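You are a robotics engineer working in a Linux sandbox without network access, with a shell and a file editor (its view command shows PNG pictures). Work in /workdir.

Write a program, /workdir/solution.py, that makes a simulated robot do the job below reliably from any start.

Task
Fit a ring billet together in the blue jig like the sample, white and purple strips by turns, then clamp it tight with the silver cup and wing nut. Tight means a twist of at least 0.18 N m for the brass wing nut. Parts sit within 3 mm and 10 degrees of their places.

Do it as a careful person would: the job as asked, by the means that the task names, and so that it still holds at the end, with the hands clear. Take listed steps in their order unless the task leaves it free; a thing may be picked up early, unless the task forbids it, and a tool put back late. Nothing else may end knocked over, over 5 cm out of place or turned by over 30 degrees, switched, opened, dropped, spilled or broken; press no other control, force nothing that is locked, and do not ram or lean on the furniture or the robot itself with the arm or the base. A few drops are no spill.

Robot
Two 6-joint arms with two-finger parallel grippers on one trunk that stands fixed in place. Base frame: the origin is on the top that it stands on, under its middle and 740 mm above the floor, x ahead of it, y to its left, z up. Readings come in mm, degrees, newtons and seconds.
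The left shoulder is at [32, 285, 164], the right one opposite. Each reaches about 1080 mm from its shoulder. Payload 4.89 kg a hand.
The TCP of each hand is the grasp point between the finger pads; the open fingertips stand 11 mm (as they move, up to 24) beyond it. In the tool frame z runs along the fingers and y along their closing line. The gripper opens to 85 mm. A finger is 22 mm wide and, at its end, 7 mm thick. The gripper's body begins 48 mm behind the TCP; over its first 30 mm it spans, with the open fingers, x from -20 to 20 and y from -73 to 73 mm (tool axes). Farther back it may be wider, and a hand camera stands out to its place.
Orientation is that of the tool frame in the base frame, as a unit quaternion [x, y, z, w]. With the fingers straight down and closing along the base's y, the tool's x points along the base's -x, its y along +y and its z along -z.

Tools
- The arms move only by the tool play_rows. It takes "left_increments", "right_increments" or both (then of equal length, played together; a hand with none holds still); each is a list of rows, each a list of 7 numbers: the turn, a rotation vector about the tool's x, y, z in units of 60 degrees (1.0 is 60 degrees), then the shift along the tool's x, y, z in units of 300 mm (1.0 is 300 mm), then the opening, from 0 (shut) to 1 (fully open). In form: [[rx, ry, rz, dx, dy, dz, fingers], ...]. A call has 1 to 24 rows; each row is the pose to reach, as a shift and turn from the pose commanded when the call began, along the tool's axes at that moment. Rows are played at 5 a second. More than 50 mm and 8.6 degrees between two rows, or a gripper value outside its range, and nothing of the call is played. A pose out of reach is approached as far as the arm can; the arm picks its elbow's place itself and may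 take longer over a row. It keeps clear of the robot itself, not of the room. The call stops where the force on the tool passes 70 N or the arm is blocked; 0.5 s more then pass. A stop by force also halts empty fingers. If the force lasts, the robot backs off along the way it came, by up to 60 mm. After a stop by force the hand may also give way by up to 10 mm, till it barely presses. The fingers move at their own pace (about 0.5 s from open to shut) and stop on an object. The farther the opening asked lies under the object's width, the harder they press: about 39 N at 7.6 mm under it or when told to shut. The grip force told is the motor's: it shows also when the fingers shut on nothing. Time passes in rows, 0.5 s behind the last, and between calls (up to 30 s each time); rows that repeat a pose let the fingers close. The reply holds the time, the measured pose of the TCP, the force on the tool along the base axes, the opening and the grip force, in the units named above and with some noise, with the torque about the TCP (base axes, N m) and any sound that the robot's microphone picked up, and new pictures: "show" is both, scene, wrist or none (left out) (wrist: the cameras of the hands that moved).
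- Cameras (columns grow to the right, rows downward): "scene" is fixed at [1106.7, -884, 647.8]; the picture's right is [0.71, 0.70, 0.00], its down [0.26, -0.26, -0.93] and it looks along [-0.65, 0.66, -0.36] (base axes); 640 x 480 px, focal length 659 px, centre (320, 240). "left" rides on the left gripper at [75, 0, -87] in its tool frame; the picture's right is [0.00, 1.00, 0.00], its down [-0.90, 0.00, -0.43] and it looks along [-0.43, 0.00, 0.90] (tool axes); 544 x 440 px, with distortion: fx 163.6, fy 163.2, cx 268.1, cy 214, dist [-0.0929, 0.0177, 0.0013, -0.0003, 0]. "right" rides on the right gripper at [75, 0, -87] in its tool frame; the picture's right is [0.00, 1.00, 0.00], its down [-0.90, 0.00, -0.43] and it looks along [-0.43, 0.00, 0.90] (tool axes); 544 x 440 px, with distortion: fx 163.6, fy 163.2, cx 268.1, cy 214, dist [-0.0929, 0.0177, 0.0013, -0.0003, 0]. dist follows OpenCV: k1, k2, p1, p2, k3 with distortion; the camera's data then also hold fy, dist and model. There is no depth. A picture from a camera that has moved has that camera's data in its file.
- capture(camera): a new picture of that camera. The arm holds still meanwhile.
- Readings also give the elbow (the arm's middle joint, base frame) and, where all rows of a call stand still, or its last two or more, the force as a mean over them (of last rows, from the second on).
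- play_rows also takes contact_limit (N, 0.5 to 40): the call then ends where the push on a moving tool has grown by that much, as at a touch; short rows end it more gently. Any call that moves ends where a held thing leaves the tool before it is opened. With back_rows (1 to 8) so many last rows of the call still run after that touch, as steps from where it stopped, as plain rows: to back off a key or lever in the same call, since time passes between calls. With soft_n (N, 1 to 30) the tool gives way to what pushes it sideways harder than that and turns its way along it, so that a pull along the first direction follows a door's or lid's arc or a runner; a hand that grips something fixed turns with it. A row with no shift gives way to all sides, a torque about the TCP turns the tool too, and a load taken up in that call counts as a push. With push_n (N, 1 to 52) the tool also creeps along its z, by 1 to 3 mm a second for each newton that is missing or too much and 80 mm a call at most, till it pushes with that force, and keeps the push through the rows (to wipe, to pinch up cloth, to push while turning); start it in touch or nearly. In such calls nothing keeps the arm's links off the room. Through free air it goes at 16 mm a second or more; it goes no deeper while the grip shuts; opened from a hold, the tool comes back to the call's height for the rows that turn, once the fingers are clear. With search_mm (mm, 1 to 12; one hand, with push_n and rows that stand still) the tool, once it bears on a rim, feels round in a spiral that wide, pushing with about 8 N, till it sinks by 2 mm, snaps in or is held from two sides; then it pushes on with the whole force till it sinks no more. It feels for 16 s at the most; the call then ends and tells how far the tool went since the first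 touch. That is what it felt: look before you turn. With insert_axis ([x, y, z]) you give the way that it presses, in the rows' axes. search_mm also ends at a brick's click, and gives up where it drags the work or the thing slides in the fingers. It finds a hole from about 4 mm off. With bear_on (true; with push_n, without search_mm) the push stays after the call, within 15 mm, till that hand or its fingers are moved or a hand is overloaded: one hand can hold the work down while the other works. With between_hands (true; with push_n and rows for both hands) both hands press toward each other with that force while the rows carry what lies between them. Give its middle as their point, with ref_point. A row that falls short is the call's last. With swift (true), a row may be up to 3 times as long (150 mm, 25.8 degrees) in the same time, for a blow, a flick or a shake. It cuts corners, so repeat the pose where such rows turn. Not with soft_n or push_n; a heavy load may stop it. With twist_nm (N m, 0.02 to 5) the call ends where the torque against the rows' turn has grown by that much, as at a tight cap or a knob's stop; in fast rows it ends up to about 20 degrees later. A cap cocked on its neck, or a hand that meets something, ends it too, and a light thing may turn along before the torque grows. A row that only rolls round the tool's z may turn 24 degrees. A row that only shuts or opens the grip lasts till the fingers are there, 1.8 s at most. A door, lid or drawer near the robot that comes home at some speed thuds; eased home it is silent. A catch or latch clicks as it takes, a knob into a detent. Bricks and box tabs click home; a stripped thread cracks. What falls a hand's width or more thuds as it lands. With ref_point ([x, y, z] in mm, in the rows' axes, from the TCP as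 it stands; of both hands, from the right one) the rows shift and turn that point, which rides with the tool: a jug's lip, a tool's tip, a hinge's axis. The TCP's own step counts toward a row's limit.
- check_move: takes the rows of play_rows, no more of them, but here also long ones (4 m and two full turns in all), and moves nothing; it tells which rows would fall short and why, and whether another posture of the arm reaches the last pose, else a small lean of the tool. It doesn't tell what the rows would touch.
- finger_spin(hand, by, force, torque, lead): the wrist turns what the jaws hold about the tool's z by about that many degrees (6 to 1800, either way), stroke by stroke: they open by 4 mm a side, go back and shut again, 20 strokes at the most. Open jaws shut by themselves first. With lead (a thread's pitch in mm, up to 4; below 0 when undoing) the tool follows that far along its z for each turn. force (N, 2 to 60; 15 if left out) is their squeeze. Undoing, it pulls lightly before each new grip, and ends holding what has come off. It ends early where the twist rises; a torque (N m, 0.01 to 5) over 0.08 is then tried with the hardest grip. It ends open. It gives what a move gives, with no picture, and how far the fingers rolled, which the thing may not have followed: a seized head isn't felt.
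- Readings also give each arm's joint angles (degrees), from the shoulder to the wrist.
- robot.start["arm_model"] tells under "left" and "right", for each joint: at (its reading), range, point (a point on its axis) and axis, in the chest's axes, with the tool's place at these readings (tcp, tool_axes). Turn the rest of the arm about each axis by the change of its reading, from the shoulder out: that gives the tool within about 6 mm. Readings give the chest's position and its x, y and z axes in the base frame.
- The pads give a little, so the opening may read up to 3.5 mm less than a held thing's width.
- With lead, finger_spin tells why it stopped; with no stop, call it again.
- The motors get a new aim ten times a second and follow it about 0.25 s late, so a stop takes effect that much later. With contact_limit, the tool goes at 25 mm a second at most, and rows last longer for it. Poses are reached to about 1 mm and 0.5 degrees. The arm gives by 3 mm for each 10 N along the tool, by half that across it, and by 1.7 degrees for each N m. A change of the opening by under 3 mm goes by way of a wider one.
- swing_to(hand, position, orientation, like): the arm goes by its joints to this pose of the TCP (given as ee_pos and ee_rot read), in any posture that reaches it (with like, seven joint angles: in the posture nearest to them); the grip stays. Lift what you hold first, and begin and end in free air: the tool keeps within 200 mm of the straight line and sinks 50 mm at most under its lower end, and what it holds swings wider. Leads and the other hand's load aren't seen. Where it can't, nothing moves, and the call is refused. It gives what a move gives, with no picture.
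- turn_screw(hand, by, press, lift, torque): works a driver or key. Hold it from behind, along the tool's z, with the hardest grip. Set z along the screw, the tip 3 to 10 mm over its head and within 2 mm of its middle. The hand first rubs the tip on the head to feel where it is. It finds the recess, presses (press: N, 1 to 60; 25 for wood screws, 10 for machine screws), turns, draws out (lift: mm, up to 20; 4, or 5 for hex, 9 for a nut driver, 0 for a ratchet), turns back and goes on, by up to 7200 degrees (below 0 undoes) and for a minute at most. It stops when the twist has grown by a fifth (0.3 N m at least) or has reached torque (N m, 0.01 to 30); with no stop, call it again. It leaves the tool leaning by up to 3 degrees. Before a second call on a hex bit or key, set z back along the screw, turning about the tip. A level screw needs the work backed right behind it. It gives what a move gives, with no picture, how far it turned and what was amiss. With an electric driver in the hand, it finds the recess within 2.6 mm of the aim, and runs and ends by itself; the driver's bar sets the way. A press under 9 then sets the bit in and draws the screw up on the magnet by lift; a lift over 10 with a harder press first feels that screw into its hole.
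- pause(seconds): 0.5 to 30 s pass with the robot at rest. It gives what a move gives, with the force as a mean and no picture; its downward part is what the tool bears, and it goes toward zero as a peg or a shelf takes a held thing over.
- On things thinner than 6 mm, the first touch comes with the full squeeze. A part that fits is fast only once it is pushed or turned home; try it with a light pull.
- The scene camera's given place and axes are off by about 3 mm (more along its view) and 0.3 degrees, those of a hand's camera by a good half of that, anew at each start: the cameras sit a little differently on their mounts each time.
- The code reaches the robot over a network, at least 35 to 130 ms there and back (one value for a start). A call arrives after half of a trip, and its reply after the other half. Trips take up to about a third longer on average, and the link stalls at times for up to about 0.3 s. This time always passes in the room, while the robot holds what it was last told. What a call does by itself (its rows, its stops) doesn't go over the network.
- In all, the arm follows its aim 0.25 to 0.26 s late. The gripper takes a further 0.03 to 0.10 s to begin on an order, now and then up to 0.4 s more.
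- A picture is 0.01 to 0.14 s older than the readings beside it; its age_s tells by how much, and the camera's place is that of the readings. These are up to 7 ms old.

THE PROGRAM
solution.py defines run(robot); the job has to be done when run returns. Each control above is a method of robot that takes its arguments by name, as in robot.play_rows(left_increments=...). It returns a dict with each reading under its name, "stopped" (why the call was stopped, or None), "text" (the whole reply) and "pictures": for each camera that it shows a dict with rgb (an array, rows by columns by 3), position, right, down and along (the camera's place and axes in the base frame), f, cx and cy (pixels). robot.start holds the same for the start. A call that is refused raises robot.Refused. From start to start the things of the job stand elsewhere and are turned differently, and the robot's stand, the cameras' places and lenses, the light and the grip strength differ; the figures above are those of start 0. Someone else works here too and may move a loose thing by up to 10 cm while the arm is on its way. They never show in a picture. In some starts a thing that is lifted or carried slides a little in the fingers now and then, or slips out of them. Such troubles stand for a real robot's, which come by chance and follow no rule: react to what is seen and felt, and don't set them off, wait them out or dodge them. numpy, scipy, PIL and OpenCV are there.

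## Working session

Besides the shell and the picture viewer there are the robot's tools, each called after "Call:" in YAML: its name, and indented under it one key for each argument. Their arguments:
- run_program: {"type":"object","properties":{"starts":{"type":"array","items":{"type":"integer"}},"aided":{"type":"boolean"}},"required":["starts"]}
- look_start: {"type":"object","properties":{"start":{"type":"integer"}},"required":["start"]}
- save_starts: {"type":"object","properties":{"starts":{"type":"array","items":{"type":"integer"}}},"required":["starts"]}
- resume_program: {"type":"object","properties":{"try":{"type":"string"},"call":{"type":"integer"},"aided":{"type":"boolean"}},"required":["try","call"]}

Start 0 reads:
time_s: 0.0
left_ee_pos: [529.7, 184.8, 316.4]
left_ee_rot: [0.0, 1.0, 0.0, 0.0]
left_ft_force: [-0.7, -0.3, 0.2]
left_wrist_torque: [0.02, 0.0, 0.02]
left_gripper_width: 85.4
left_grasp_force: 0.0
left_joint angles: [11.8, 2.3, 0.0, 92.1, 94.4, 90.0, 11.8]
left_elbow: [77.1, 412.3, 587.0]
right_ee_pos: [480.0, -290.2, 336.0]
right_ee_rot: [0.0, 1.0, 0.001, 0.0]
right_ft_force: [0.0, 0.0, 0.4]
right_wrist_torque: [0.01, -0.04, -0.02]
right_gripper_width: 85.4
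right_grasp_force: 0.0
right_joint angles: [-0.6, -10.0, 0.0, 100.7, 90.7, 89.9, -0.6]
right_elbow: [-15.8, -412.6, 585.6]
chest position: [0.0, -0.1, 163.9]
chest axes: [[1.0, 0.0, 0.0], [0.0, 1.0, 0.0], [0.0, 0.0, 1.0]]
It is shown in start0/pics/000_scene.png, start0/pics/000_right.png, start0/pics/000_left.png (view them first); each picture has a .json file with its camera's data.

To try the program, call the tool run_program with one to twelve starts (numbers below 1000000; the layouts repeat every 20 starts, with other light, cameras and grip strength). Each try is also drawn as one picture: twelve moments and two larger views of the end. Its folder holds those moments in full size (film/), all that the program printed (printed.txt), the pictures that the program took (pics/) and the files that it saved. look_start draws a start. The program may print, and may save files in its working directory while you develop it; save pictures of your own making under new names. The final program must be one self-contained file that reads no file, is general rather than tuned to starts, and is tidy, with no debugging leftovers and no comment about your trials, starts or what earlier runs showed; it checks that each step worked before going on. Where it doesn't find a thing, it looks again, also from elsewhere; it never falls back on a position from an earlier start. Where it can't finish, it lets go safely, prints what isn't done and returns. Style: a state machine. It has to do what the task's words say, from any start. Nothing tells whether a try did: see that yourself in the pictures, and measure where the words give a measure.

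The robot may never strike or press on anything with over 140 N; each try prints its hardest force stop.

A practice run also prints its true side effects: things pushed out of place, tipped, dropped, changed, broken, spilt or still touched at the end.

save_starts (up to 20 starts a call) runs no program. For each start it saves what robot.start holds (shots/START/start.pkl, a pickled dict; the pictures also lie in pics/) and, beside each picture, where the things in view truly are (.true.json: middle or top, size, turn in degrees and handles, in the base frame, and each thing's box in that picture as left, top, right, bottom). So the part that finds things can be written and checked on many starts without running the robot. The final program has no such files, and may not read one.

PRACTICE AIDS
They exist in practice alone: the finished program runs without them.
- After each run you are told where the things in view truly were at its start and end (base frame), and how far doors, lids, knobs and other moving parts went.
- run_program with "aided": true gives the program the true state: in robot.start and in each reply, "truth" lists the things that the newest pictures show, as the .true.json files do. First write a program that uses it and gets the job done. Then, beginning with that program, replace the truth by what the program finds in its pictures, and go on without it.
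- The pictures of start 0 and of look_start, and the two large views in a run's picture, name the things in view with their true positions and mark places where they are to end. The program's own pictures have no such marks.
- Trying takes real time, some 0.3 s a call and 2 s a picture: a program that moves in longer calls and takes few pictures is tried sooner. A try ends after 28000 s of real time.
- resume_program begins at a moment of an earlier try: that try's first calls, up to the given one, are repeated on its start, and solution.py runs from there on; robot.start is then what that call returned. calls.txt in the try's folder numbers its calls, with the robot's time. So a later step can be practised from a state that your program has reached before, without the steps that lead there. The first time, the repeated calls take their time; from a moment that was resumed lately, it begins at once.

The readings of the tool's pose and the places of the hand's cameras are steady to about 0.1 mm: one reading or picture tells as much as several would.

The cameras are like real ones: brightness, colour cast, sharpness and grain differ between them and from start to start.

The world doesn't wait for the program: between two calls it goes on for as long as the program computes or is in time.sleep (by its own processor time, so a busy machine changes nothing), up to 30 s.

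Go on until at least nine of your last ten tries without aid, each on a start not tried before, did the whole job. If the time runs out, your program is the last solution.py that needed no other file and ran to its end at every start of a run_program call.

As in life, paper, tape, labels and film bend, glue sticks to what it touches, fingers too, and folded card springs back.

```bash
cd /workdir; ls -laR . | head -50; for f in start0/pics/*.json; do echo $f; cat $f; echo; done; nproc; free -g; python3 -V
```

```text
.:
total 16
drwxr-xr-x  4 agent agent 4096 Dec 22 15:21 .
drwxr-xr-x 22 root  root  4096 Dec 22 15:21 ..
drwxr-xr-x  2 agent agent 4096 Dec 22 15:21 pics
drwxr-xr-x  3 agent agent 4096 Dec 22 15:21 start0

./pics:
total 8
drwxr-xr-x 2 agent agent 4096 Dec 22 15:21 .
drwxr-xr-x 4 agent agent 4096 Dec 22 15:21 ..

./start0:
total 12
drwxr-xr-x 3 agent agent 4096 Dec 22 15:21 .
drwxr-xr-x 4 agent agent 4096 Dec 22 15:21 ..
drwxr-xr-x 2 agent agent 4096 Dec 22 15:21 pics

./start0/pics:
total 1020
drwxr-xr-x 2 agent agent   4096 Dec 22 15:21 .
drwxr-xr-x 3 agent agent   4096 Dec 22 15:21 ..
-rw-r--r-- 1 agent agent    273 Jan  1  1970 000_left.json
-rw-r--r-- 1 agent agent 311957 Jan  1  1970 000_left.png
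-rw-r--r-- 1 agent agent    269 Jan  1  1970 000_right.json
-rw-r--r-- 1 agent agent 295725 Jan  1  1970 000_right.png
-rw-r--r-- 1 agent agent    194 Jan  1  1970 000_scene.json
-rw-r--r-- 1 agent agent 408846 Jan  1  1970 000_scene.png
start0/pics/000_left.json
{"position": [454.5, 185.0, 403.1], "right": [-0.0003, 1.0, -0.0002], "down": [0.9027, 0.0003, 0.4303], "along": [0.4303, -0.0001, -0.9027], "f": 163.6, "cx": 268.1, "cy": 214.0, "fy": 163.2, "dist": [-0.0929, 0.0177, 0.0013, -0.0003, 0], "model": "radial", "age_s": 0.039}
start0/pics/000_right.json
{"position": [404.5, -290.9, 423.3], "right": [0.0, 1.0, 0.0004], "down": [0.9023, -0.0001, 0.4311], "along": [0.4311, 0.0004, -0.9023], "f": 163.6, "cx": 268.1, "cy": 214.0, "fy": 163.2, "dist": [-0.0929, 0.0177, 0.0013, -0.0003, 0], "model": "radial", "age_s": 0.038}
start0/pics/000_scene.json
{"position": [1106.7, -884.0, 647.8], "right": [0.7136, 0.7006, 0.0], "down": [0.2557, -0.2605, -0.931], "along": [-0.6522, 0.6644, -0.365], "f": 659.4, "cx": 320.0, "cy": 240.0, "age_s": 0.099}
2
               total        used        free      shared  buff/cache   available
Mem:               3           0           3           0           0           3
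Swap:              0           0           0
Python 3.13.15
```

View /workdir/start0/pics/000_scene.png

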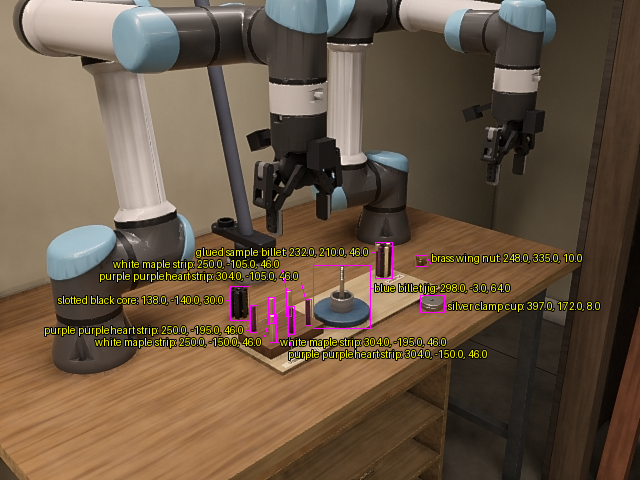

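View /workdir/start0/pics/000_right.png

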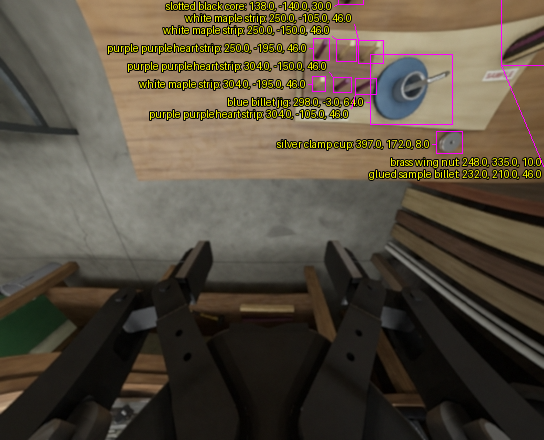

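View /workdir/start0/pics/000_left.png

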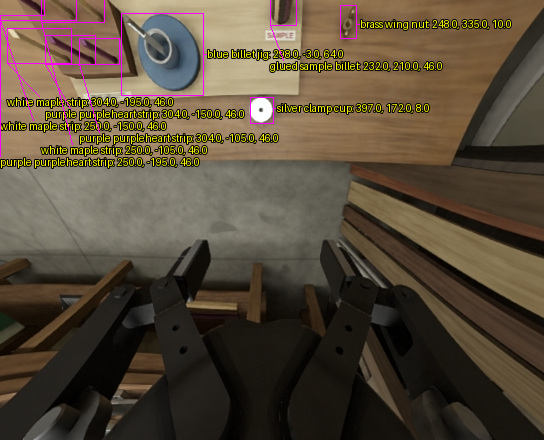

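Call:
save_starts:
  starts: [0,1,2,3,4,5,6,7,8,9,10,11,12,13,14,15,16,17,18,19]

```text
shots/0: start.pkl, pics/000_scene.true.json, pics/000_right.true.json, pics/000_left.true.json
shots/1: start.pkl, pics/000_scene.true.json, pics/000_right.true.json, pics/000_left.true.json
shots/2: start.pkl, pics/000_scene.true.json, pics/000_right.true.json, pics/000_left.true.json
shots/3: start.pkl, pics/000_scene.true.json, pics/000_right.true.json, pics/000_left.true.json
shots/4: start.pkl, pics/000_scene.true.json, pics/000_right.true.json, pics/000_left.true.json
shots/5: start.pkl, pics/000_scene.true.json, pics/000_right.true.json, pics/000_left.true.json
shots/6: start.pkl, pics/000_scene.true.json, pics/000_right.true.json, pics/000_left.true.json
shots/7: start.pkl, pics/000_scene.true.json, pics/000_right.true.json, pics/000_left.true.json
shots/8: start.pkl, pics/000_scene.true.json, pics/000_right.true.json, pics/000_left.true.json
shots/9: start.pkl, pics/000_scene.true.json, pics/000_right.true.json, pics/000_left.true.json
shots/10: start.pkl, pics/000_scene.true.json, pics/000_right.true.json, pics/000_left.true.json
shots/11: start.pkl, pics/000_scene.true.json, pics/000_right.true.json, pics/000_left.true.json
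shots/12: start.pkl, pics/000_scene.true.json, pics/000_right.true.json, pics/000_left.true.json
shots/13: start.pkl, pics/000_scene.true.json, pics/000_right.true.json, pics/000_left.true.json
shots/14: start.pkl, pics/000_scene.true.json, pics/000_right.true.json, pics/000_left.true.json
shots/15: start.pkl, pics/000_scene.true.json, pics/000_right.true.json, pics/000_left.true.json
shots/16: start.pkl, pics/000_scene.true.json, pics/000_right.true.json, pics/000_left.true.json
shots/17: start.pkl, pics/000_scene.true.json, pics/000_right.true.json, pics/000_left.true.json
shots/18: start.pkl, pics/000_scene.true.json, pics/000_right.true.json, pics/000_left.true.json
shots/19: start.pkl, pics/000_scene.true.json, pics/000_right.true.json, pics/000_left.true.json
```

```bash
cd /workdir; ls shots/0 shots/0/pics; cat shots/0/pics/000_scene.true.json; echo; python3 -c "
import pickle
d=pickle.load(open('shots/0/start.pkl','rb'))
for k,v in d.items():
    if k=='pictures':
        for c,p in v.items():
            print(c,{a:(b if a!='rgb' else b.shape) for a,b in p.items()})
    else: print(k,repr(v))
"; pip list 2>/dev/null
```

```text
shots/0:
pics
start.pkl

shots/0/pics:
000_left.json
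000_left.png
000_left.true.json
000_right.json
000_right.png
000_right.true.json
000_scene.json
000_scene.png
000_scene.true.json
{"time_s": 0.0, "things": [{"name": "blue billet jig", "centre": [298.0, -3.0, 64.0], "size": [116.0, 116.0, 110.0], "yaw": -135.0, "tilt": 0, "foot_top_z": [9.0, 119.0], "box": [313, 265, 370, 328]}, {"name": "slotted black core", "centre": [138.0, -140.0, 30.0], "size": [35.0, 36.0, 60.0], "yaw": -146.0, "tilt": 0, "foot_top_z": [0.0, 60.0], "box": [230, 286, 249, 320]}, {"name": "white maple strip", "centre": [304.0, -195.0, 46.0], "size": [8.0, 8.0, 74.0], "yaw": 90.0, "tilt": 0, "foot_top_z": [9.0, 83.0], "box": [269, 314, 276, 342]}, {"name": "purple purpleheart strip", "centre": [304.0, -150.0, 46.0], "size": [8.0, 8.0, 74.0], "yaw": 90.0, "tilt": 0, "foot_top_z": [9.0, 83.0], "box": [288, 306, 294, 334]}, {"name": "white maple strip", "centre": [250.0, -150.0, 46.0], "size": [8.0, 8.0, 74.0], "yaw": 90.0, "tilt": 0, "foot_top_z": [9.0, 83.0], "box": [268, 297, 274, 323]}, {"name": "purple purpleheart strip", "centre": [304.0, -105.0, 46.0], "size": [8.0, 8.0, 74.0], "yaw": 90.0, "tilt": 0, "foot_top_z": [9.0, 83.0], "box": [305, 299, 311, 325]}, {"name": "white maple strip", "centre": [250.0, -105.0, 46.0], "size": [8.0, 8.0, 74.0], "yaw": 90.0, "tilt": 0, "foot_top_z": [9.0, 83.0], "box": [286, 290, 291, 316]}, {"name": "purple purpleheart strip", "centre": [250.0, -195.0, 46.0], "size": [8.0, 8.0, 74.0], "yaw": 90.0, "tilt": 0, "foot_top_z": [9.0, 83.0], "box": [250, 305, 257, 332]}, {"name": "silver clamp cup", "centre": [397.0, 172.0, 8.0], "size": [47.0, 48.0, 15.0], "yaw": -118.0, "tilt": 0, "foot_top_z": [0.0, 15.0], "box": [420, 295, 444, 312]}, {"name": "brass wing nut", "centre": [248.0, 335.0, 10.0], "size": [41.0, 16.0, 20.0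], "yaw": 169.0, "tilt": 0, "foot_top_z": [0.0, 20.0], "box": [415, 255, 427, 266]}, {"name": "glued sample billet", "centre": [232.0, 210.0, 46.0], "size": [36.0, 36.0, 74.0], "yaw": 90.0, "tilt": 0, "foot_top_z": [9.0, 83.0], "box": [375, 242, 392, 278]}]}
stopped None
text 'time_s: 0.0\nleft_ee_pos: [529.7, 184.8, 316.4]\nleft_ee_rot: [0.0, 1.0, 0.0, 0.0]\nleft_ft_force: [-0.7, -0.3, 0.2]\nleft_wrist_torque: [0.02, 0.0, 0.02]\nleft_gripper_width: 85.4\nleft_grasp_force: 0.0\nleft_joint angles: [11.8, 2.3, 0.0, 92.1, 94.4, 90.0, 11.8]\nleft_elbow: [77.1, 412.3, 587.0]\nright_ee_pos: [480.0, -290.2, 336.0]\nright_ee_rot: [0.0, 1.0, 0.001, 0.0]\nright_ft_force: [0.0, 0.0, 0.4]\nright_wrist_torque: [0.01, -0.04, -0.02]\nright_gripper_width: 85.4\nright_grasp_force: 0.0\nright_joint angles: [-0.6, -10.0, 0.0, 100.7, 90.7, 89.9, -0.6]\nright_elbow: [-15.8, -412.6, 585.6]\nchest position: [0.0, -0.1, 163.9]\nchest axes: [[1.0, 0.0, 0.0], [0.0, 1.0, 0.0], [0.0, 0.0, 1.0]]'
time_s 0.0
left_ee_pos [529.7, 184.8, 316.4]
left_ee_rot [0.0, 1.0, 0.0, 0.0]
left_ft_force [-0.7, -0.3, 0.2]
left_wrist_torque [0.02, 0.0, 0.02]
left_gripper_width 85.4
left_grasp_force 0.0
left_joint angles [11.8, 2.3, 0.0, 92.1, 94.4, 90.0, 11.8]
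left_elbow [77.1, 412.3, 587.0]
right_ee_pos [480.0, -290.2, 336.0]
right_ee_rot [0.0, 1.0, 0.001, 0.0]
right_ft_force [0.0, 0.0, 0.4]
right_wrist_torque [0.01, -0.04, -0.02]
right_gripper_width 85.4
right_grasp_force 0.0
right_joint angles [-0.6, -10.0, 0.0, 100.7, 90.7, 89.9, -0.6]
right_elbow [-15.8, -412.6, 585.6]
chest position [0.0, -0.1, 163.9]
chest axes [[1.0, 0.0, 0.0], [0.0, 1.0, 0.0], [0.0, 0.0, 1.0]]
scene {'position': array([1106.7, -884. ,  647.8]), 'right': array([0.7136, 0.7006, 0.    ]), 'down': array([ 0.2557, -0.2605, -0.931 ]), 'along': array([-0.6522,  0.6644, -0.365 ]), 'f': 659.4, 'cx': 320.0, 'cy': 240.0, 'age_s': 0.099, 'rgb': (480, 640, 3)}
right {'position': array([ 404.5, -290.9,  423.3]), 'right': array([0.e+00, 1.e+00, 4.e-04]), 'down': array([ 9.023e-01, -1.000e-04,  4.311e-01]), 'along': array([ 4.311e-01,  4.000e-04, -9.023e-01]), 'f': 163.6, 'cx': 268.1, 'cy': 214.0, 'fy': 163.2, 'dist': array([-0.0929,  0.0177,  0.0013, -0.0003,  0.    ]), 'model': 'radial', 'age_s': 0.038, 'rgb': (440, 544, 3)}
left {'position': array([454.5, 185. , 403.1]), 'right': array([-3.e-04,  1.e+00, -2.e-04]), 'down': array([9.027e-01, 3.000e-04, 4.303e-01]), 'along': array([ 4.303e-01, -1.000e-04, -9.027e-01]), 'f': 163.6, 'cx': 268.1, 'cy': 214.0, 'fy': 163.2, 'dist': array([-0.0929,  0.0177,  0.0013, -0.0003,  0.    ]), 'model': 'radial', 'age_s': 0.039, 'rgb': (440, 544, 3)}
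arm_model {'left': {'at': [11.8, 2.3, 0.0, 92.11, 94.42, 89.99, 11.8], 'range': [[-170.0, 170.0], [-95.0, 112.0], [0.0, 0.0], [2.0, 164.0], [-66.0, 273.0], [-170.0, 170.0], [-175.0, 175.0]], 'point': [[60.0, 420.0, 0.0], [31.8, 284.9, 0.0], [31.8, 284.9, 0.0], [75.3, 409.7, 424.7], [457.8, 329.7, 394.5], [431.9, 205.4, 394.5], [529.8, 184.9, 294.5]], 'axis': [[0.0, 0.0, -1.0], [0.2045, 0.9789, 0.0], [0.0, 0.0, 0.0], [0.2045, 0.9789, 0.0], [-0.2045, -0.9789, 0.0], [0.9789, -0.2045, 0.0001], [0.0, 0.0001, 1.0]], 'slides': [False, False, False, False, False, False, False], 'tcp': [529.8, 184.9, 152.5], 'tool_axes': [[-1.0, 0.0, 0.0], [0.0, 1.0, -0.0001], [0.0, -0.0001, -1.0]]}, 'right': {'at': [-0.61, -9.98, 0.0, 100.66, 90.72, 89.94, -0.59], 'range': [[-170.0, 170.0], [-95.0, 112.0], [0.0, 0.0], [2.0, 164.0], [-66.0, 273.0], [-170.0, 170.0], [-175.0, 175.0]], 'point': [[60.0, -420.0, 0.0], [61.5, -282.0, 0.0], [61.5, -282.0, 0.0], [-13.6, -412.2, 418.6], [378.4, -416.4, 414.0], [379.7, -289.4, 414.0], [479.8, -290.3, 314.1]], 'axis': [[0.0, 0.0, 1.0], [0.0106, 0.9999, 0.0], [0.0, 0.0, 0.0], [0.0106, 0.9999, 0.0], [-0.0106, -0.9999, 0.0], [-0.9999, 0.0106, -0.0008], [0.0008, 0.0011, -1.0]], 'slides': [False, False, False, False, False, False, False], 'tcp': [479.9, -290.2, 172.0], 'tool_axes': [[-1.0, 0.0003, -0.0008], [0.0003, 1.0, 0.0011], [0.0008, 0.0011, -1.0]]}}
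```

Call:
look_start:
  start: 1

```text
time_s: 0.0
left_ee_pos: [596.5, 183.1, 281.4]
left_ee_rot: [0.0, 1.0, 0.0, 0.0]
left_ft_force: [-0.7, -0.7, 0.5]
left_wrist_torque: [0.02, 0.0, -0.02]
left_gripper_width: 85.1
left_grasp_force: 0.0
left_joint angles: [10.6, 11.3, 0.0, 87.1, 98.4, 90.0, 10.6]
left_elbow: [139.3, 397.2, 582.1]
right_ee_pos: [559.2, -218.7, 261.4]
right_ee_rot: [0.0, 1.0, 0.0, 0.0]
right_ft_force: [-0.4, -0.4, -0.5]
right_wrist_torque: [0.02, 0.0, 0.0]
right_gripper_width: 85.0
right_grasp_force: 0.0
right_joint angles: [7.5, 5.2, 0.0, 97.2, 102.3, 90.0, 7.5]
right_elbow: [93.8, -409.1, 587.2]
chest position: [-0.0, -0.1, 164.0]
chest axes: [[1.0, 0.0, 0.0], [0.0, 1.0, 0.0], [0.0, 0.0, 1.0]]
pictures: runs/002_start1/pics/000_scene.png, runs/002_start1/pics/000_right.png, runs/002_start1/pics/000_left.png
```

```bash
cd /workdir; python3 -c "
import json,pickle
for s in range(20):
    d=pickle.load(open(f'shots/{s}/start.pkl','rb'))
    print('==',s,d['left_ee_pos'],d['right_ee_pos'],d['pictures']['scene']['position'],d['pictures']['scene']['f'],d['pictures']['left']['f'],d['pictures']['right']['f'], d['chest position'])
    T={}
    for c in ['scene','left','right']:
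        for t in json.load(open(f'shots/{s}/pics/000_{c}.true.json'))['things']:
            T[(t['name'],tuple(t['centre']))]=t
    for k,t in sorted(T.items()):
        print('  ',t['name'][:14].ljust(14),t['centre'],t['size'],t['yaw'],t['tilt'],t['foot_top_z'],[x for x in t if x not in ('name','centre','size','yaw','tilt','foot_top_z','box')] or '')
"; python3 -c "
import cv2,scipy,numpy,PIL
print(cv2.__version__,scipy.__version__,numpy.__version__,PIL.__version__)
import matplotlib"
```

```text
== 0 [529.7, 184.8, 316.4] [480.0, -290.2, 336.0] [1106.7 -884.   647.8] 659.4 163.6 163.6 [0.0, -0.1, 163.9]
   blue billet ji [298.0, -3.0, 64.0] [116.0, 116.0, 110.0] -135.0 0 [9.0, 119.0] 
   brass wing nut [248.0, 335.0, 10.0] [41.0, 16.0, 20.0] 169.0 0 [0.0, 20.0] 
   glued sample b [232.0, 210.0, 46.0] [36.0, 36.0, 74.0] 90.0 0 [9.0, 83.0] 
   purple purpleh [250.0, -195.0, 46.0] [8.0, 8.0, 74.0] 90.0 0 [9.0, 83.0] 
   purple purpleh [304.0, -150.0, 46.0] [8.0, 8.0, 74.0] 90.0 0 [9.0, 83.0] 
   purple purpleh [304.0, -105.0, 46.0] [8.0, 8.0, 74.0] 90.0 0 [9.0, 83.0] 
   silver clamp c [397.0, 172.0, 8.0] [47.0, 48.0, 15.0] -118.0 0 [0.0, 15.0] 
   slotted black  [138.0, -140.0, 30.0] [35.0, 36.0, 60.0] -146.0 0 [0.0, 60.0] 
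   white maple st [250.0, -150.0, 46.0] [8.0, 8.0, 74.0] 90.0 0 [9.0, 83.0] 
   white maple st [250.0, -105.0, 46.0] [8.0, 8.0, 74.0] 90.0 0 [9.0, 83.0] 
   white maple st [304.0, -195.0, 46.0] [8.0, 8.0, 74.0] 90.0 0 [9.0, 83.0] 
== 1 [596.5, 183.1, 281.4] [559.2, -218.7, 261.4] [1199.4 -830.3  600. ] 659.4 163.6 163.6 [-0.0, -0.1, 164.0]
   blue billet ji [282.0, 60.0, 64.0] [116.0, 116.0, 110.0] 90.0 0 [9.0, 119.0] 
   brass wing nut [352.0, 274.0, 19.0] [41.0, 16.0, 20.0] -41.0 0 [9.0, 29.0] 
   glued sample b [232.0, 260.0, 46.0] [36.0, 36.0, 74.0] 90.0 0 [9.0, 83.0] 
   purple purpleh [250.0, -145.0, 46.0] [8.0, 8.0, 74.0] 90.0 0 [9.0, 83.0] 
   purple purpleh [304.0, -100.0, 46.0] [8.0, 8.0, 74.0] 90.0 0 [9.0, 83.0] 
   purple purpleh [304.0, -55.0, 46.0] [8.0, 8.0, 74.0] 90.0 0 [9.0, 83.0] 
   ring billet bo [282.0, 60.0, 16.0] [480.0, 170.0, 31.0] 90.0 0 [0.0, 31.0] 
   silver clamp c [452.0, 133.0, 8.0] [47.0, 48.0, 15.0] -89.0 0 [0.0, 15.0] 
   slotted black  [420.0, 235.0, 30.0] [35.0, 36.0, 60.0] -111.0 0 [0.0, 60.0] 
   white maple st [250.0, -100.0, 46.0] [8.0, 8.0, 74.0] 90.0 0 [9.0, 83.0] 
   white maple st [250.0, -55.0, 46.0] [8.0, 8.0, 74.0] 90.0 0 [9.0, 83.0] 
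   white maple st [304.0, -145.0, 46.0] [8.0, 8.0, 74.0] 90.0 0 [9.0, 83.0] 
== 2 [560.8, -15.6, 339.6] [500.3, -633.1, 254.4] [1073.1 -627.6  539.6] 585.4 163.6 163.6 [0.1, 0.0, 164.2]
   blue billet ji [206.0, -47.0, 64.0] [116.0, 116.0, 110.0] 45.0 0 [9.0, 119.0] 
   brass wing nut [397.0, 143.0, 10.0] [41.0, 16.0, 20.0] -163.0 0 [0.0, 20.0] 
   purple purpleh [200.0, -245.0, 46.0] [8.0, 8.0, 74.0] 90.0 0 [9.0, 83.0] 
   purple purpleh [254.0, -200.0, 46.0] [8.0, 8.0, 74.0] 90.0 0 [9.0, 83.0] 
   purple purpleh [254.0, -155.0, 46.0] [8.0, 8.0, 74.0] 90.0 0 [9.0, 83.0] 
   silver clamp c [274.0, 72.0, 17.0] [47.0, 48.0, 15.0] 90.0 0 [9.0, 24.0] 
   slotted black  [373.0, -228.0, 30.0] [35.0, 36.0, 60.0] 100.0 0 [0.0, 60.0] 
   white maple st [200.0, -200.0, 46.0] [8.0, 8.0, 74.0] 90.0 0 [9.0, 83.0] 
   white maple st [200.0, -155.0, 46.0] [8.0, 8.0, 74.0] 90.0 0 [9.0, 83.0] 
   white maple st [254.0, -245.0, 46.0] [8.0, 8.0, 74.0] 90.0 0 [9.0, 83.0] 
== 3 [624.1, 354.2, 254.2] [464.3, -99.0, 362.0] [1163.8 -284.5  479.4] 523.5 163.6 163.6 [0.1, 0.0, 163.9]
   blue billet ji [282.0, 110.0, 64.0] [116.0, 116.0, 110.0] 90.0 0 [9.0, 119.0] 
   brass wing nut [357.0, 361.0, 12.0] [41.0, 16.0, 20.0] -80.0 16 [-3.0, 27.0] 
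   glued sample b [232.0, 310.0, 46.0] [36.0, 36.0, 74.0] 90.0 0 [9.0, 83.0] 
   purple purpleh [250.0, -95.0, 46.0] [8.0, 8.0, 74.0] 90.0 0 [9.0, 83.0] 
   purple purpleh [304.0, -50.0, 46.0] [8.0, 8.0, 74.0] 90.0 0 [9.0, 83.0] 
   purple purpleh [304.0, -5.0, 46.0] [8.0, 8.0, 74.0] 90.0 0 [9.0, 83.0] 
   ring billet bo [282.0, 110.0, 16.0] [480.0, 170.0, 31.0] 90.0 0 [0.0, 31.0] 
   silver clamp c [420.0, 141.0, 8.0] [47.0, 48.0, 15.0] 126.0 0 [0.0, 15.0] 
   slotted black  [407.0, 54.0, 30.0] [35.0, 36.0, 60.0] -109.0 0 [0.0, 60.0] 
   white maple st [250.0, -50.0, 46.0] [8.0, 8.0, 74.0] 90.0 0 [9.0, 83.0] 
   white maple st [250.0, -5.0, 46.0] [8.0, 8.0, 74.0] 90.0 0 [9.0, 83.0] 
   white maple st [304.0, -95.0, 46.0] [8.0, 8.0, 74.0] 90.0 0 [9.0, 83.0] 
== 4 [563.8, 256.8, 257.9] [497.5, -259.4, 317.9] [1182.3 -333.6  376.5] 580.3 163.6 163.6 [0.1, 0.1, 164.0]
   blue billet ji [332.0, 60.0, 64.0] [116.0, 116.0, 110.0] 90.0 0 [9.0, 119.0] 
   brass wing nut [499.0, 223.0, 10.0] [41.0, 16.0, 20.0] 145.0 0 [0.0, 20.0] 
   glued sample b [282.0, 260.0, 46.0] [36.0, 36.0, 74.0] 90.0 0 [9.0, 83.0] 
   purple purpleh [300.0, -145.0, 46.0] [8.0, 8.0, 74.0] 90.0 0 [9.0, 83.0] 
   purple purpleh [354.0, -100.0, 46.0] [8.0, 8.0, 74.0] 90.0 0 [9.0, 83.0] 
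   purple purpleh [354.0, -55.0, 46.0] [8.0, 8.0, 74.0] 90.0 0 [9.0, 83.0] 
   ring billet bo [332.0, 60.0, 16.0] [480.0, 170.0, 31.0] 90.0 0 [0.0, 31.0] 
   silver clamp c [402.0, 167.0, 17.0] [47.0, 48.0, 15.0] -80.0 0 [9.0, 24.0] 
   slotted black  [394.0, -34.0, 39.0] [35.0, 36.0, 60.0] 173.0 0 [9.0, 69.0] 
   white maple st [300.0, -100.0, 46.0] [8.0, 8.0, 74.0] 90.0 0 [9.0, 83.0] 
   white maple st [300.0, -55.0, 46.0] [8.0, 8.0, 74.0] 90.0 0 [9.0, 83.0] 
   white maple st [354.0, -145.0, 46.0] [8.0, 8.0, 74.0] 90.0 0 [9.0, 83.0] 
== 5 [515.9, 220.8, 266.4] [516.5, -219.1, 278.7] [1119.3 -384.1  350.4] 605.3 163.6 163.6 [0.2, -0.0, 164.0]
   blue billet ji [332.0, 60.0, 64.0] [116.0, 116.0, 110.0] 90.0 0 [9.0, 119.0] 
   brass wing nut [510.0, 216.0, 10.0] [41.0, 16.0, 20.0] 85.0 0 [0.0, 20.0] 
   glued sample b [282.0, 260.0, 46.0] [36.0, 36.0, 74.0] 90.0 0 [9.0, 83.0] 
   purple purpleh [300.0, -145.0, 46.0] [8.0, 8.0, 74.0] 90.0 0 [9.0, 83.0] 
   purple purpleh [354.0, -100.0, 46.0] [8.0, 8.0, 74.0] 90.0 0 [9.0, 83.0] 
   purple purpleh [354.0, -55.0, 46.0] [8.0, 8.0, 74.0] 90.0 0 [9.0, 83.0] 
   ring billet bo [332.0, 60.0, 16.0] [480.0, 170.0, 31.0] 90.0 0 [0.0, 31.0] 
   silver clamp c [490.0, 135.0, 8.0] [47.0, 48.0, 15.0] -40.0 0 [0.0, 15.0] 
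   slotted black  [193.0, 122.0, 18.0] [35.0, 36.0, 60.0] 3.0 90 [0.0, 35.0] 
   white maple st [300.0, -100.0, 46.0] [8.0, 8.0, 74.0] 90.0 0 [9.0, 83.0] 
   white maple st [300.0, -55.0, 46.0] [8.0, 8.0, 74.0] 90.0 0 [9.0, 83.0] 
   white maple st [354.0, -145.0, 46.0] [8.0, 8.0, 74.0] 90.0 0 [9.0, 83.0] 
== 6 [649.7, 437.0, 304.1] [573.9, -208.5, 302.8] [1138.4 -499.1  342. ] 517.1 163.6 163.6 [-0.0, -0.0, 163.9]
   blue billet ji [232.0, 110.0, 64.0] [116.0, 116.0, 110.0] 90.0 0 [9.0, 119.0] 
   brass wing nut [266.0, 338.0, 19.0] [41.0, 16.0, 20.0] 163.0 0 [9.0, 29.0] 
   purple purpleh [200.0, -95.0, 46.0] [8.0, 8.0, 74.0] 90.0 0 [9.0, 83.0] 
   purple purpleh [254.0, -50.0, 46.0] [8.0, 8.0, 74.0] 90.0 0 [9.0, 83.0] 
   purple purpleh [254.0, -5.0, 46.0] [8.0, 8.0, 74.0] 90.0 0 [9.0, 83.0] 
   silver clamp c [393.0, 136.0, 8.0] [47.0, 48.0, 15.0] -42.0 0 [0.0, 15.0] 
   slotted black  [399.0, 44.0, 30.0] [35.0, 36.0, 60.0] -76.0 0 [0.0, 60.0] 
   white maple st [200.0, -50.0, 46.0] [8.0, 8.0, 74.0] 90.0 0 [9.0, 83.0] 
   white maple st [200.0, -5.0, 46.0] [8.0, 8.0, 74.0] 90.0 0 [9.0, 83.0] 
   white maple st [254.0, -95.0, 46.0] [8.0, 8.0, 74.0] 90.0 0 [9.0, 83.0] 
== 7 [532.0, 178.1, 318.6] [563.9, -310.5, 262.1] [1422.1 -521.9  665. ] 659.4 163.6 163.6 [0.1, -0.0, 163.9]
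   blue billet ji [332.0, 10.0, 64.0] [116.0, 116.0, 110.0] 90.0 0 [9.0, 119.0] 
   brass wing nut [384.0, 241.0, 19.0] [41.0, 16.0, 20.0] 71.0 0 [9.0, 29.0] 
   glued sample b [282.0, 210.0, 46.0] [36.0, 36.0, 74.0] 90.0 0 [9.0, 83.0] 
   purple purpleh [300.0, -195.0, 46.0] [8.0, 8.0, 74.0] 90.0 0 [9.0, 83.0] 
   purple purpleh [354.0, -150.0, 46.0] [8.0, 8.0, 74.0] 90.0 0 [9.0, 83.0] 
   purple purpleh [354.0, -105.0, 46.0] [8.0, 8.0, 74.0] 90.0 0 [9.0, 83.0] 
   ring billet bo [332.0, 10.0, 16.0] [480.0, 170.0, 31.0] 90.0 0 [0.0, 31.0] 
   silver clamp c [359.0, 123.0, 17.0] [47.0, 48.0, 15.0] -83.0 0 [9.0, 24.0] 
   slotted black  [475.0, 134.0, 30.0] [35.0, 36.0, 60.0] -175.0 0 [0.0, 60.0] 
   white maple st [300.0, -150.0, 46.0] [8.0, 8.0, 74.0] 90.0 0 [9.0, 83.0] 
   white maple st [300.0, -105.0, 46.0] [8.0, 8.0, 74.0] 90.0 0 [9.0, 83.0] 
   white maple st [354.0, -195.0, 46.0] [8.0, 8.0, 74.0] 90.0 0 [9.0, 83.0] 
== 8 [585.2, 294.4, 361.2] [655.0, -349.0, 316.6] [1186.6 -381.   359.3] 554.7 163.6 163.6 [-0.0, -0.1, 163.8]
   blue billet ji [332.0, 60.0, 64.0] [116.0, 116.0, 110.0] 90.0 0 [9.0, 119.0] 
   brass wing nut [390.0, 291.0, 19.0] [41.0, 16.0, 20.0] 91.0 0 [9.0, 29.0] 
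   glued sample b [282.0, 260.0, 46.0] [36.0, 36.0, 74.0] 90.0 0 [9.0, 83.0] 
   purple purpleh [300.0, -145.0, 46.0] [8.0, 8.0, 74.0] 90.0 0 [9.0, 83.0] 
   purple purpleh [354.0, -100.0, 46.0] [8.0, 8.0, 74.0] 90.0 0 [9.0, 83.0] 
   purple purpleh [354.0, -55.0, 46.0] [8.0, 8.0, 74.0] 90.0 0 [9.0, 83.0] 
   silver clamp c [420.0, 177.0, 16.0] [47.0, 48.0, 15.0] -137.0 22 [-4.0, 36.0] 
   slotted black  [193.0, 99.0, 18.0] [35.0, 36.0, 60.0] 6.0 90 [0.0, 35.0] 
   white maple st [300.0, -100.0, 46.0] [8.0, 8.0, 74.0] 90.0 0 [9.0, 83.0] 
   white maple st [300.0, -55.0, 46.0] [8.0, 8.0, 74.0] 90.0 0 [9.0, 83.0] 
   white maple st [354.0, -145.0, 46.0] [8.0, 8.0, 74.0] 90.0 0 [9.0, 83.0] 
== 9 [559.8, 40.6, 342.2] [506.5, -449.2, 323.9] [1151.6 -403.5  431.5] 635.7 163.6 163.6 [0.1, -0.1, 164.1]
   blue billet ji [303.0, 6.0, 64.0] [116.0, 116.0, 110.0] 53.0 0 [9.0, 119.0] 
   brass wing nut [382.0, 196.0, 19.0] [41.0, 16.0, 20.0] 79.0 0 [9.0, 29.0] 
   glued sample b [282.0, 160.0, 46.0] [36.0, 36.0, 74.0] 90.0 0 [9.0, 83.0] 
   purple purpleh [300.0, -245.0, 46.0] [8.0, 8.0, 74.0] 90.0 0 [9.0, 83.0] 
   purple purpleh [354.0, -200.0, 46.0] [8.0, 8.0, 74.0] 90.0 0 [9.0, 83.0] 
   purple purpleh [354.0, -155.0, 46.0] [8.0, 8.0, 74.0] 90.0 0 [9.0, 83.0] 
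   ring billet bo [332.0, -40.0, 16.0] [480.0, 170.0, 31.0] 90.0 0 [0.0, 31.0] 
   silver clamp c [483.0, 40.0, 8.0] [47.0, 48.0, 15.0] -122.0 0 [0.0, 15.0] 
   slotted black  [447.0, -46.0, 30.0] [35.0, 36.0, 60.0] 88.0 0 [0.0, 60.0] 
   white maple st [300.0, -200.0, 46.0] [8.0, 8.0, 74.0] 90.0 0 [9.0, 83.0] 
   white maple st [300.0, -155.0, 46.0] [8.0, 8.0, 74.0] 90.0 0 [9.0, 83.0] 
   white maple st [354.0, -245.0, 46.0] [8.0, 8.0, 74.0] 90.0 0 [9.0, 83.0] 
== 10 [560.9, 15.7, 348.9] [480.8, -605.9, 274.1] [1181.4 -515.9  521.3] 602.1 163.6 163.6 [0.1, -0.0, 164.0]
   blue billet ji [232.0, -40.0, 64.0] [116.0, 116.0, 110.0] 90.0 0 [9.0, 119.0] 
   brass wing nut [188.0, 253.0, 10.0] [41.0, 16.0, 20.0] 53.0 0 [0.0, 20.0] 
   purple purpleh [200.0, -245.0, 46.0] [8.0, 8.0, 74.0] 90.0 0 [9.0, 83.0] 
   purple purpleh [254.0, -200.0, 46.0] [8.0, 8.0, 74.0] 90.0 0 [9.0, 83.0] 
   purple purpleh [254.0, -155.0, 46.0] [8.0, 8.0, 74.0] 90.0 0 [9.0, 83.0] 
   silver clamp c [274.0, 72.0, 17.0] [47.0, 48.0, 15.0] 90.0 0 [9.0, 24.0] 
   slotted black  [347.0, 45.0, 30.0] [35.0, 36.0, 60.0] -21.0 0 [0.0, 60.0] 
   white maple st [200.0, -200.0, 46.0] [8.0, 8.0, 74.0] 90.0 0 [9.0, 83.0] 
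   white maple st [200.0, -155.0, 46.0] [8.0, 8.0, 74.0] 90.0 0 [9.0, 83.0] 
   white maple st [254.0, -245.0, 46.0] [8.0, 8.0, 74.0] 90.0 0 [9.0, 83.0] 
== 11 [542.3, 298.1, 253.9] [537.0, -162.5, 340.9] [1078.4 -445.3  327. ] 590.5 163.6 163.6 [0.1, -0.1, 164.0]
   blue billet ji [259.0, 81.0, 64.0] [116.0, 116.0, 110.0] -8.0 0 [9.0, 119.0] 
   brass wing nut [314.0, 306.0, 19.0] [41.0, 16.0, 20.0] -89.0 0 [9.0, 29.0] 
   glued sample b [232.0, 310.0, 46.0] [36.0, 36.0, 74.0] 90.0 0 [9.0, 83.0] 
   purple purpleh [250.0, -95.0, 46.0] [8.0, 8.0, 74.0] 90.0 0 [9.0, 83.0] 
   purple purpleh [304.0, -50.0, 46.0] [8.0, 8.0, 74.0] 90.0 0 [9.0, 83.0] 
   purple purpleh [304.0, -5.0, 46.0] [8.0, 8.0, 74.0] 90.0 0 [9.0, 83.0] 
   ring billet bo [282.0, 110.0, 16.0] [480.0, 170.0, 31.0] 90.0 0 [0.0, 31.0] 
   silver clamp c [415.0, 184.0, 8.0] [47.0, 48.0, 15.0] -132.0 0 [0.0, 15.0] 
   slotted black  [265.0, 442.0, 30.0] [35.0, 36.0, 60.0] -30.0 0 [0.0, 60.0] 
   white maple st [250.0, -50.0, 46.0] [8.0, 8.0, 74.0] 90.0 0 [9.0, 83.0] 
   white maple st [250.0, -5.0, 46.0] [8.0, 8.0, 74.0] 90.0 0 [9.0, 83.0] 
   white maple st [304.0, -95.0, 46.0] [8.0, 8.0, 74.0] 90.0 0 [9.0, 83.0] 
== 12 [533.1, 174.5, 259.9] [581.2, -357.6, 253.9] [1023.1 -661.6  419.9] 659.4 163.6 163.6 [-0.0, -0.1, 164.0]
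   blue billet ji [282.0, 10.0, 64.0] [116.0, 116.0, 110.0] 90.0 0 [9.0, 119.0] 
   brass wing nut [248.0, 336.0, 10.0] [41.0, 16.0, 20.0] 60.0 0 [0.0, 20.0] 
   glued sample b [232.0, 210.0, 46.0] [36.0, 36.0, 74.0] 90.0 0 [9.0, 83.0] 
   purple purpleh [250.0, -195.0, 46.0] [8.0, 8.0, 74.0] 90.0 0 [9.0, 83.0] 
   purple purpleh [304.0, -150.0, 46.0] [8.0, 8.0, 74.0] 90.0 0 [9.0, 83.0] 
   purple purpleh [304.0, -105.0, 46.0] [8.0, 8.0, 74.0] 90.0 0 [9.0, 83.0] 
   ring billet bo [282.0, 10.0, 16.0] [480.0, 170.0, 31.0] 90.0 0 [0.0, 31.0] 
   silver clamp c [333.0, 163.0, 17.0] [47.0, 48.0, 15.0] -53.0 0 [9.0, 24.0] 
   slotted black  [433.0, -117.0, 30.0] [35.0, 36.0, 60.0] 24.0 0 [0.0, 60.0] 
   white maple st [250.0, -150.0, 46.0] [8.0, 8.0, 74.0] 90.0 0 [9.0, 83.0] 
   white maple st [250.0, -105.0, 46.0] [8.0, 8.0, 74.0] 90.0 0 [9.0, 83.0] 
   white maple st [304.0, -195.0, 46.0] [8.0, 8.0, 74.0] 90.0 0 [9.0, 83.0] 
== 13 [682.5, 243.6, 256.4] [547.2, -240.7, 309.5] [1122.5 -497.7  400.2] 530.1 163.6 163.6 [0.2, -0.1, 163.9]
   blue billet ji [282.0, 60.0, 64.0] [116.0, 116.0, 110.0] 90.0 0 [9.0, 119.0] 
   brass wing nut [419.0, 256.0, 10.0] [41.0, 16.0, 20.0] 54.0 0 [0.0, 20.0] 
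   purple purpleh [250.0, -145.0, 46.0] [8.0, 8.0, 74.0] 90.0 0 [9.0, 83.0] 
   purple purpleh [304.0, -100.0, 46.0] [8.0, 8.0, 74.0] 90.0 0 [9.0, 83.0] 
   purple purpleh [304.0, -55.0, 46.0] [8.0, 8.0, 74.0] 90.0 0 [9.0, 83.0] 
   silver clamp c [443.0, 155.0, 8.0] [47.0, 48.0, 15.0] 96.0 0 [0.0, 15.0] 
   slotted black  [159.0, 108.0, 30.0] [35.0, 36.0, 60.0] 90.0 0 [0.0, 60.0] 
   white maple st [250.0, -100.0, 46.0] [8.0, 8.0, 74.0] 90.0 0 [9.0, 83.0] 
   white maple st [250.0, -55.0, 46.0] [8.0, 8.0, 74.0] 90.0 0 [9.0, 83.0] 
   white maple st [304.0, -145.0, 46.0] [8.0, 8.0, 74.0] 90.0 0 [9.0, 83.0] 
== 14 [624.5, 206.6, 320.5] [589.6, -317.5, 259.0] [1184.  -338.   353.6] 614.2 163.6 163.6 [0.1, -0.2, 164.2]
   blue billet ji [353.0, 50.0, 64.0] [116.0, 116.0, 110.0] -163.0 0 [9.0, 119.0] 
   brass wing nut [426.0, 321.0, 8.0] [41.0, 16.0, 20.0] -19.0 128 [-5.0, 20.0] 
   glued sample b [282.0, 260.0, 46.0] [36.0, 36.0, 74.0] 90.0 0 [9.0, 83.0] 
   purple purpleh [300.0, -145.0, 46.0] [8.0, 8.0, 74.0] 90.0 0 [9.0, 83.0] 
   purple purpleh [354.0, -100.0, 46.0] [8.0, 8.0, 74.0] 90.0 0 [9.0, 83.0] 
   purple purpleh [354.0, -55.0, 46.0] [8.0, 8.0, 74.0] 90.0 0 [9.0, 83.0] 
   silver clamp c [491.0, 35.0, 8.0] [47.0, 48.0, 15.0] 89.0 0 [0.0, 15.0] 
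   slotted black  [203.0, -15.0, 30.0] [35.0, 36.0, 60.0] -115.0 0 [0.0, 60.0] 
   white maple st [300.0, -100.0, 46.0] [8.0, 8.0, 74.0] 90.0 0 [9.0, 83.0] 
   white maple st [300.0, -55.0, 46.0] [8.0, 8.0, 74.0] 90.0 0 [9.0, 83.0] 
   white maple st [354.0, -145.0, 46.0] [8.0, 8.0, 74.0] 90.0 0 [9.0, 83.0] 
== 15 [566.6, 237.9, 315.7] [633.6, -281.2, 285.2] [1479.4 -410.   639.1] 659.4 163.6 163.6 [-0.1, -0.1, 164.0]
   blue billet ji [301.0, 100.0, 64.0] [116.0, 116.0, 110.0] -92.0 0 [9.0, 119.0] 
   brass wing nut [502.0, 263.0, 10.0] [41.0, 16.0, 20.0] 37.0 0 [0.0, 20.0] 
   glued sample b [282.0, 260.0, 46.0] [36.0, 36.0, 74.0] 90.0 0 [9.0, 83.0] 
   purple purpleh [300.0, -145.0, 46.0] [8.0, 8.0, 74.0] 90.0 0 [9.0, 83.0] 
   purple purpleh [354.0, -100.0, 46.0] [8.0, 8.0, 74.0] 90.0 0 [9.0, 83.0] 
   purple purpleh [354.0, -55.0, 46.0] [8.0, 8.0, 74.0] 90.0 0 [9.0, 83.0] 
   ring billet bo [332.0, 60.0, 16.0] [480.0, 170.0, 31.0] 90.0 0 [0.0, 31.0] 
   silver clamp c [481.0, 139.0, 8.0] [47.0, 48.0, 15.0] 79.0 0 [0.0, 15.0] 
   slotted black  [486.0, 52.0, 30.0] [35.0, 36.0, 60.0] -22.0 0 [0.0, 60.0] 
   white maple st [300.0, -100.0, 46.0] [8.0, 8.0, 74.0] 90.0 0 [9.0, 83.0] 
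   white maple st [300.0, -55.0, 46.0] [8.0, 8.0, 74.0] 90.0 0 [9.0, 83.0] 
   white maple st [354.0, -145.0, 46.0] [8.0, 8.0, 74.0] 90.0 0 [9.0, 83.0] 
== 16 [558.2, 54.0, 294.7] [495.9, -546.2, 281.7] [ 981.6 -781.6  323.4] 659.4 163.6 163.6 [0.2, 0.0, 164.0]
   blue billet ji [269.0, -69.0, 64.0] [116.0, 116.0, 110.0] -102.0 0 [9.0, 119.0] 
   brass wing nut [295.0, 193.0, 19.0] [41.0, 16.0, 20.0] 112.0 0 [9.0, 29.0] 
   glued sample b [232.0, 160.0, 46.0] [36.0, 36.0, 74.0] 90.0 0 [9.0, 83.0] 
   purple purpleh [250.0, -245.0, 46.0] [8.0, 8.0, 74.0] 90.0 0 [9.0, 83.0] 
   purple purpleh [304.0, -200.0, 46.0] [8.0, 8.0, 74.0] 90.0 0 [9.0, 83.0] 
   purple purpleh [304.0, -155.0, 46.0] [8.0, 8.0, 74.0] 90.0 0 [9.0, 83.0] 
   ring billet bo [282.0, -40.0, 16.0] [480.0, 170.0, 31.0] 90.0 0 [0.0, 31.0] 
   silver clamp c [365.0, 88.0, 17.0] [47.0, 48.0, 15.0] -113.0 0 [9.0, 24.0] 
   slotted black  [419.0, -93.0, 18.0] [35.0, 36.0, 60.0] -94.0 90 [-7.0, 43.0] 
   white maple st [250.0, -200.0, 46.0] [8.0, 8.0, 74.0] 90.0 0 [9.0, 83.0] 
   white maple st [250.0, -155.0, 46.0] [8.0, 8.0, 74.0] 90.0 0 [9.0, 83.0] 
   white maple st [304.0, -245.0, 46.0] [8.0, 8.0, 74.0] 90.0 0 [9.0, 83.0] 
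== 17 [625.0, 227.6, 280.5] [498.5, -257.7, 346.5] [1220.7 -852.6  553.3] 659.4 163.6 163.6 [0.0, -0.0, 163.9]
   blue billet ji [276.0, 53.0, 64.0] [116.0, 116.0, 110.0] 85.0 0 [9.0, 119.0] 
   brass wing nut [415.0, 329.0, 10.0] [41.0, 16.0, 20.0] -104.0 0 [0.0, 20.0] 
   purple purpleh [250.0, -145.0, 46.0] [8.0, 8.0, 74.0] 90.0 0 [9.0, 83.0] 
   purple purpleh [304.0, -100.0, 46.0] [8.0, 8.0, 74.0] 90.0 0 [9.0, 83.0] 
   purple purpleh [304.0, -55.0, 46.0] [8.0, 8.0, 74.0] 90.0 0 [9.0, 83.0] 
   silver clamp c [446.0, 121.0, 8.0] [47.0, 48.0, 15.0] -126.0 0 [0.0, 15.0] 
   slotted black  [427.0, 15.0, 30.0] [35.0, 36.0, 60.0] -45.0 0 [0.0, 60.0] 
   white maple st [250.0, -100.0, 46.0] [8.0, 8.0, 74.0] 90.0 0 [9.0, 83.0] 
   white maple st [250.0, -55.0, 46.0] [8.0, 8.0, 74.0] 90.0 0 [9.0, 83.0] 
   white maple st [304.0, -145.0, 46.0] [8.0, 8.0, 74.0] 90.0 0 [9.0, 83.0] 
== 18 [597.7, 203.3, 298.1] [598.4, -437.8, 293.9] [1155.9 -287.1  524.3] 513.3 163.6 163.6 [-0.0, -0.3, 163.9]
   blue billet ji [348.0, -8.0, 64.0] [116.0, 116.0, 110.0] 37.0 0 [9.0, 119.0] 
   brass wing nut [460.0, 109.0, 10.0] [41.0, 16.0, 20.0] -151.0 0 [0.0, 20.0] 
   glued sample b [282.0, 210.0, 46.0] [36.0, 36.0, 74.0] 90.0 0 [9.0, 83.0] 
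   purple purpleh [300.0, -195.0, 46.0] [8.0, 8.0, 74.0] 90.0 0 [9.0, 83.0] 
   purple purpleh [354.0, -150.0, 46.0] [8.0, 8.0, 74.0] 90.0 0 [9.0, 83.0] 
   purple purpleh [354.0, -105.0, 46.0] [8.0, 8.0, 74.0] 90.0 0 [9.0, 83.0] 
   silver clamp c [384.0, 128.0, 17.0] [47.0, 48.0, 15.0] -119.0 0 [9.0, 24.0] 
   slotted black  [211.0, 54.0, 30.0] [35.0, 36.0, 60.0] -173.0 0 [0.0, 60.0] 
   white maple st [300.0, -150.0, 46.0] [8.0, 8.0, 74.0] 90.0 0 [9.0, 83.0] 
   white maple st [300.0, -105.0, 46.0] [8.0, 8.0, 74.0] 90.0 0 [9.0, 83.0] 
   white maple st [354.0, -195.0, 46.0] [8.0, 8.0, 74.0] 90.0 0 [9.0, 83.0] 
== 19 [465.7, 92.2, 360.3] [593.8, -335.6, 272.8] [1154.7 -277.2  453.7] 630.0 163.6 163.6 [-0.0, -0.1, 164.0]
   blue billet ji [250.0, 21.0, 64.0] [116.0, 116.0, 110.0] -179.0 0 [9.0, 119.0] 
   brass wing nut [339.0, 270.0, 9.0] [41.0, 16.0, 20.0] -14.0 90 [-6.0, 23.0] 
   glued sample b [232.0, 210.0, 46.0] [36.0, 36.0, 74.0] 90.0 0 [9.0, 83.0] 
   purple purpleh [250.0, -195.0, 46.0] [8.0, 8.0, 74.0] 90.0 0 [9.0, 83.0] 
   purple purpleh [304.0, -150.0, 46.0] [8.0, 8.0, 74.0] 90.0 0 [9.0, 83.0] 
   purple purpleh [304.0, -105.0, 46.0] [8.0, 8.0, 74.0] 90.0 0 [9.0, 83.0] 
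   ring billet bo [282.0, 10.0, 16.0] [480.0, 170.0, 31.0] 90.0 0 [0.0, 31.0] 
   silver clamp c [361.0, 149.0, 17.0] [47.0, 48.0, 15.0] 126.0 0 [9.0, 24.0] 
   slotted black  [169.0, -124.0, 30.0] [35.0, 36.0, 60.0] -42.0 0 [0.0, 60.0] 
   white maple st [250.0, -150.0, 46.0] [8.0, 8.0, 74.0] 90.0 0 [9.0, 83.0] 
   white maple st [250.0, -105.0, 46.0] [8.0, 8.0, 74.0] 90.0 0 [9.0, 83.0] 
   white maple st [304.0, -195.0, 46.0] [8.0, 8.0, 74.0] 90.0 0 [9.0, 83.0] 
4.12.0 1.16.1 2.3.5 12.3.0Traceback (most recent call last):
  File "<string>", line 4, in <module>
    import matplotlib
ModuleNotFoundError: No module named 'matplotlib'
```

View /workdir/runs/002_start1/pics/000_scene.png

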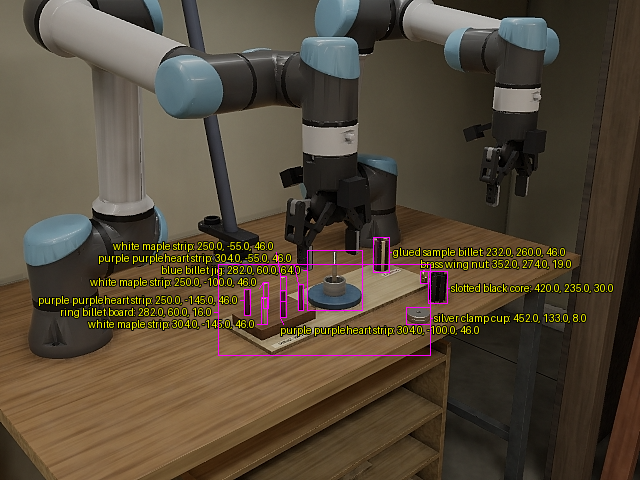

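```bash
cd /workdir; mkdir -p dev v; cat > dev/sheet0.py <<'E'
import json,pickle,cv2,numpy as np
tiles=[]
for s in range(20):
    d=pickle.load(open(f'shots/{s}/start.pkl','rb'))
    im=d['pictures']['scene']['rgb'][:,:,::-1]
    B=np.array([t['box'] for t in json.load(open(f'shots/{s}/pics/000_scene.true.json'))['things']])
    cx=(B[:,0].min()+B[:,2].max())//2; cy=(B[:,1].min()+B[:,3].max())//2
    x0=int(np.clip(cx-160,0,320));y0=int(np.clip(cy-70,0,340))
    t=cv2.resize(im[y0:y0+140,x0:x0+320],None,fx=3,fy=3,interpolation=cv2.INTER_CUBIC)
    cv2.putText(t,str(s),(5,25),0,1,(0,255,255),2)
    tiles.append(t)
for k in range(0,20,6):
    T=tiles[k:k+6]
    cv2.imwrite(f'v/sheet{k}.png',np.vstack([np.hstack(T[i:i+2]) for i in range(0,len(T),2)]))
E
python3 dev/sheet0.py
```

```text
(no output)
```

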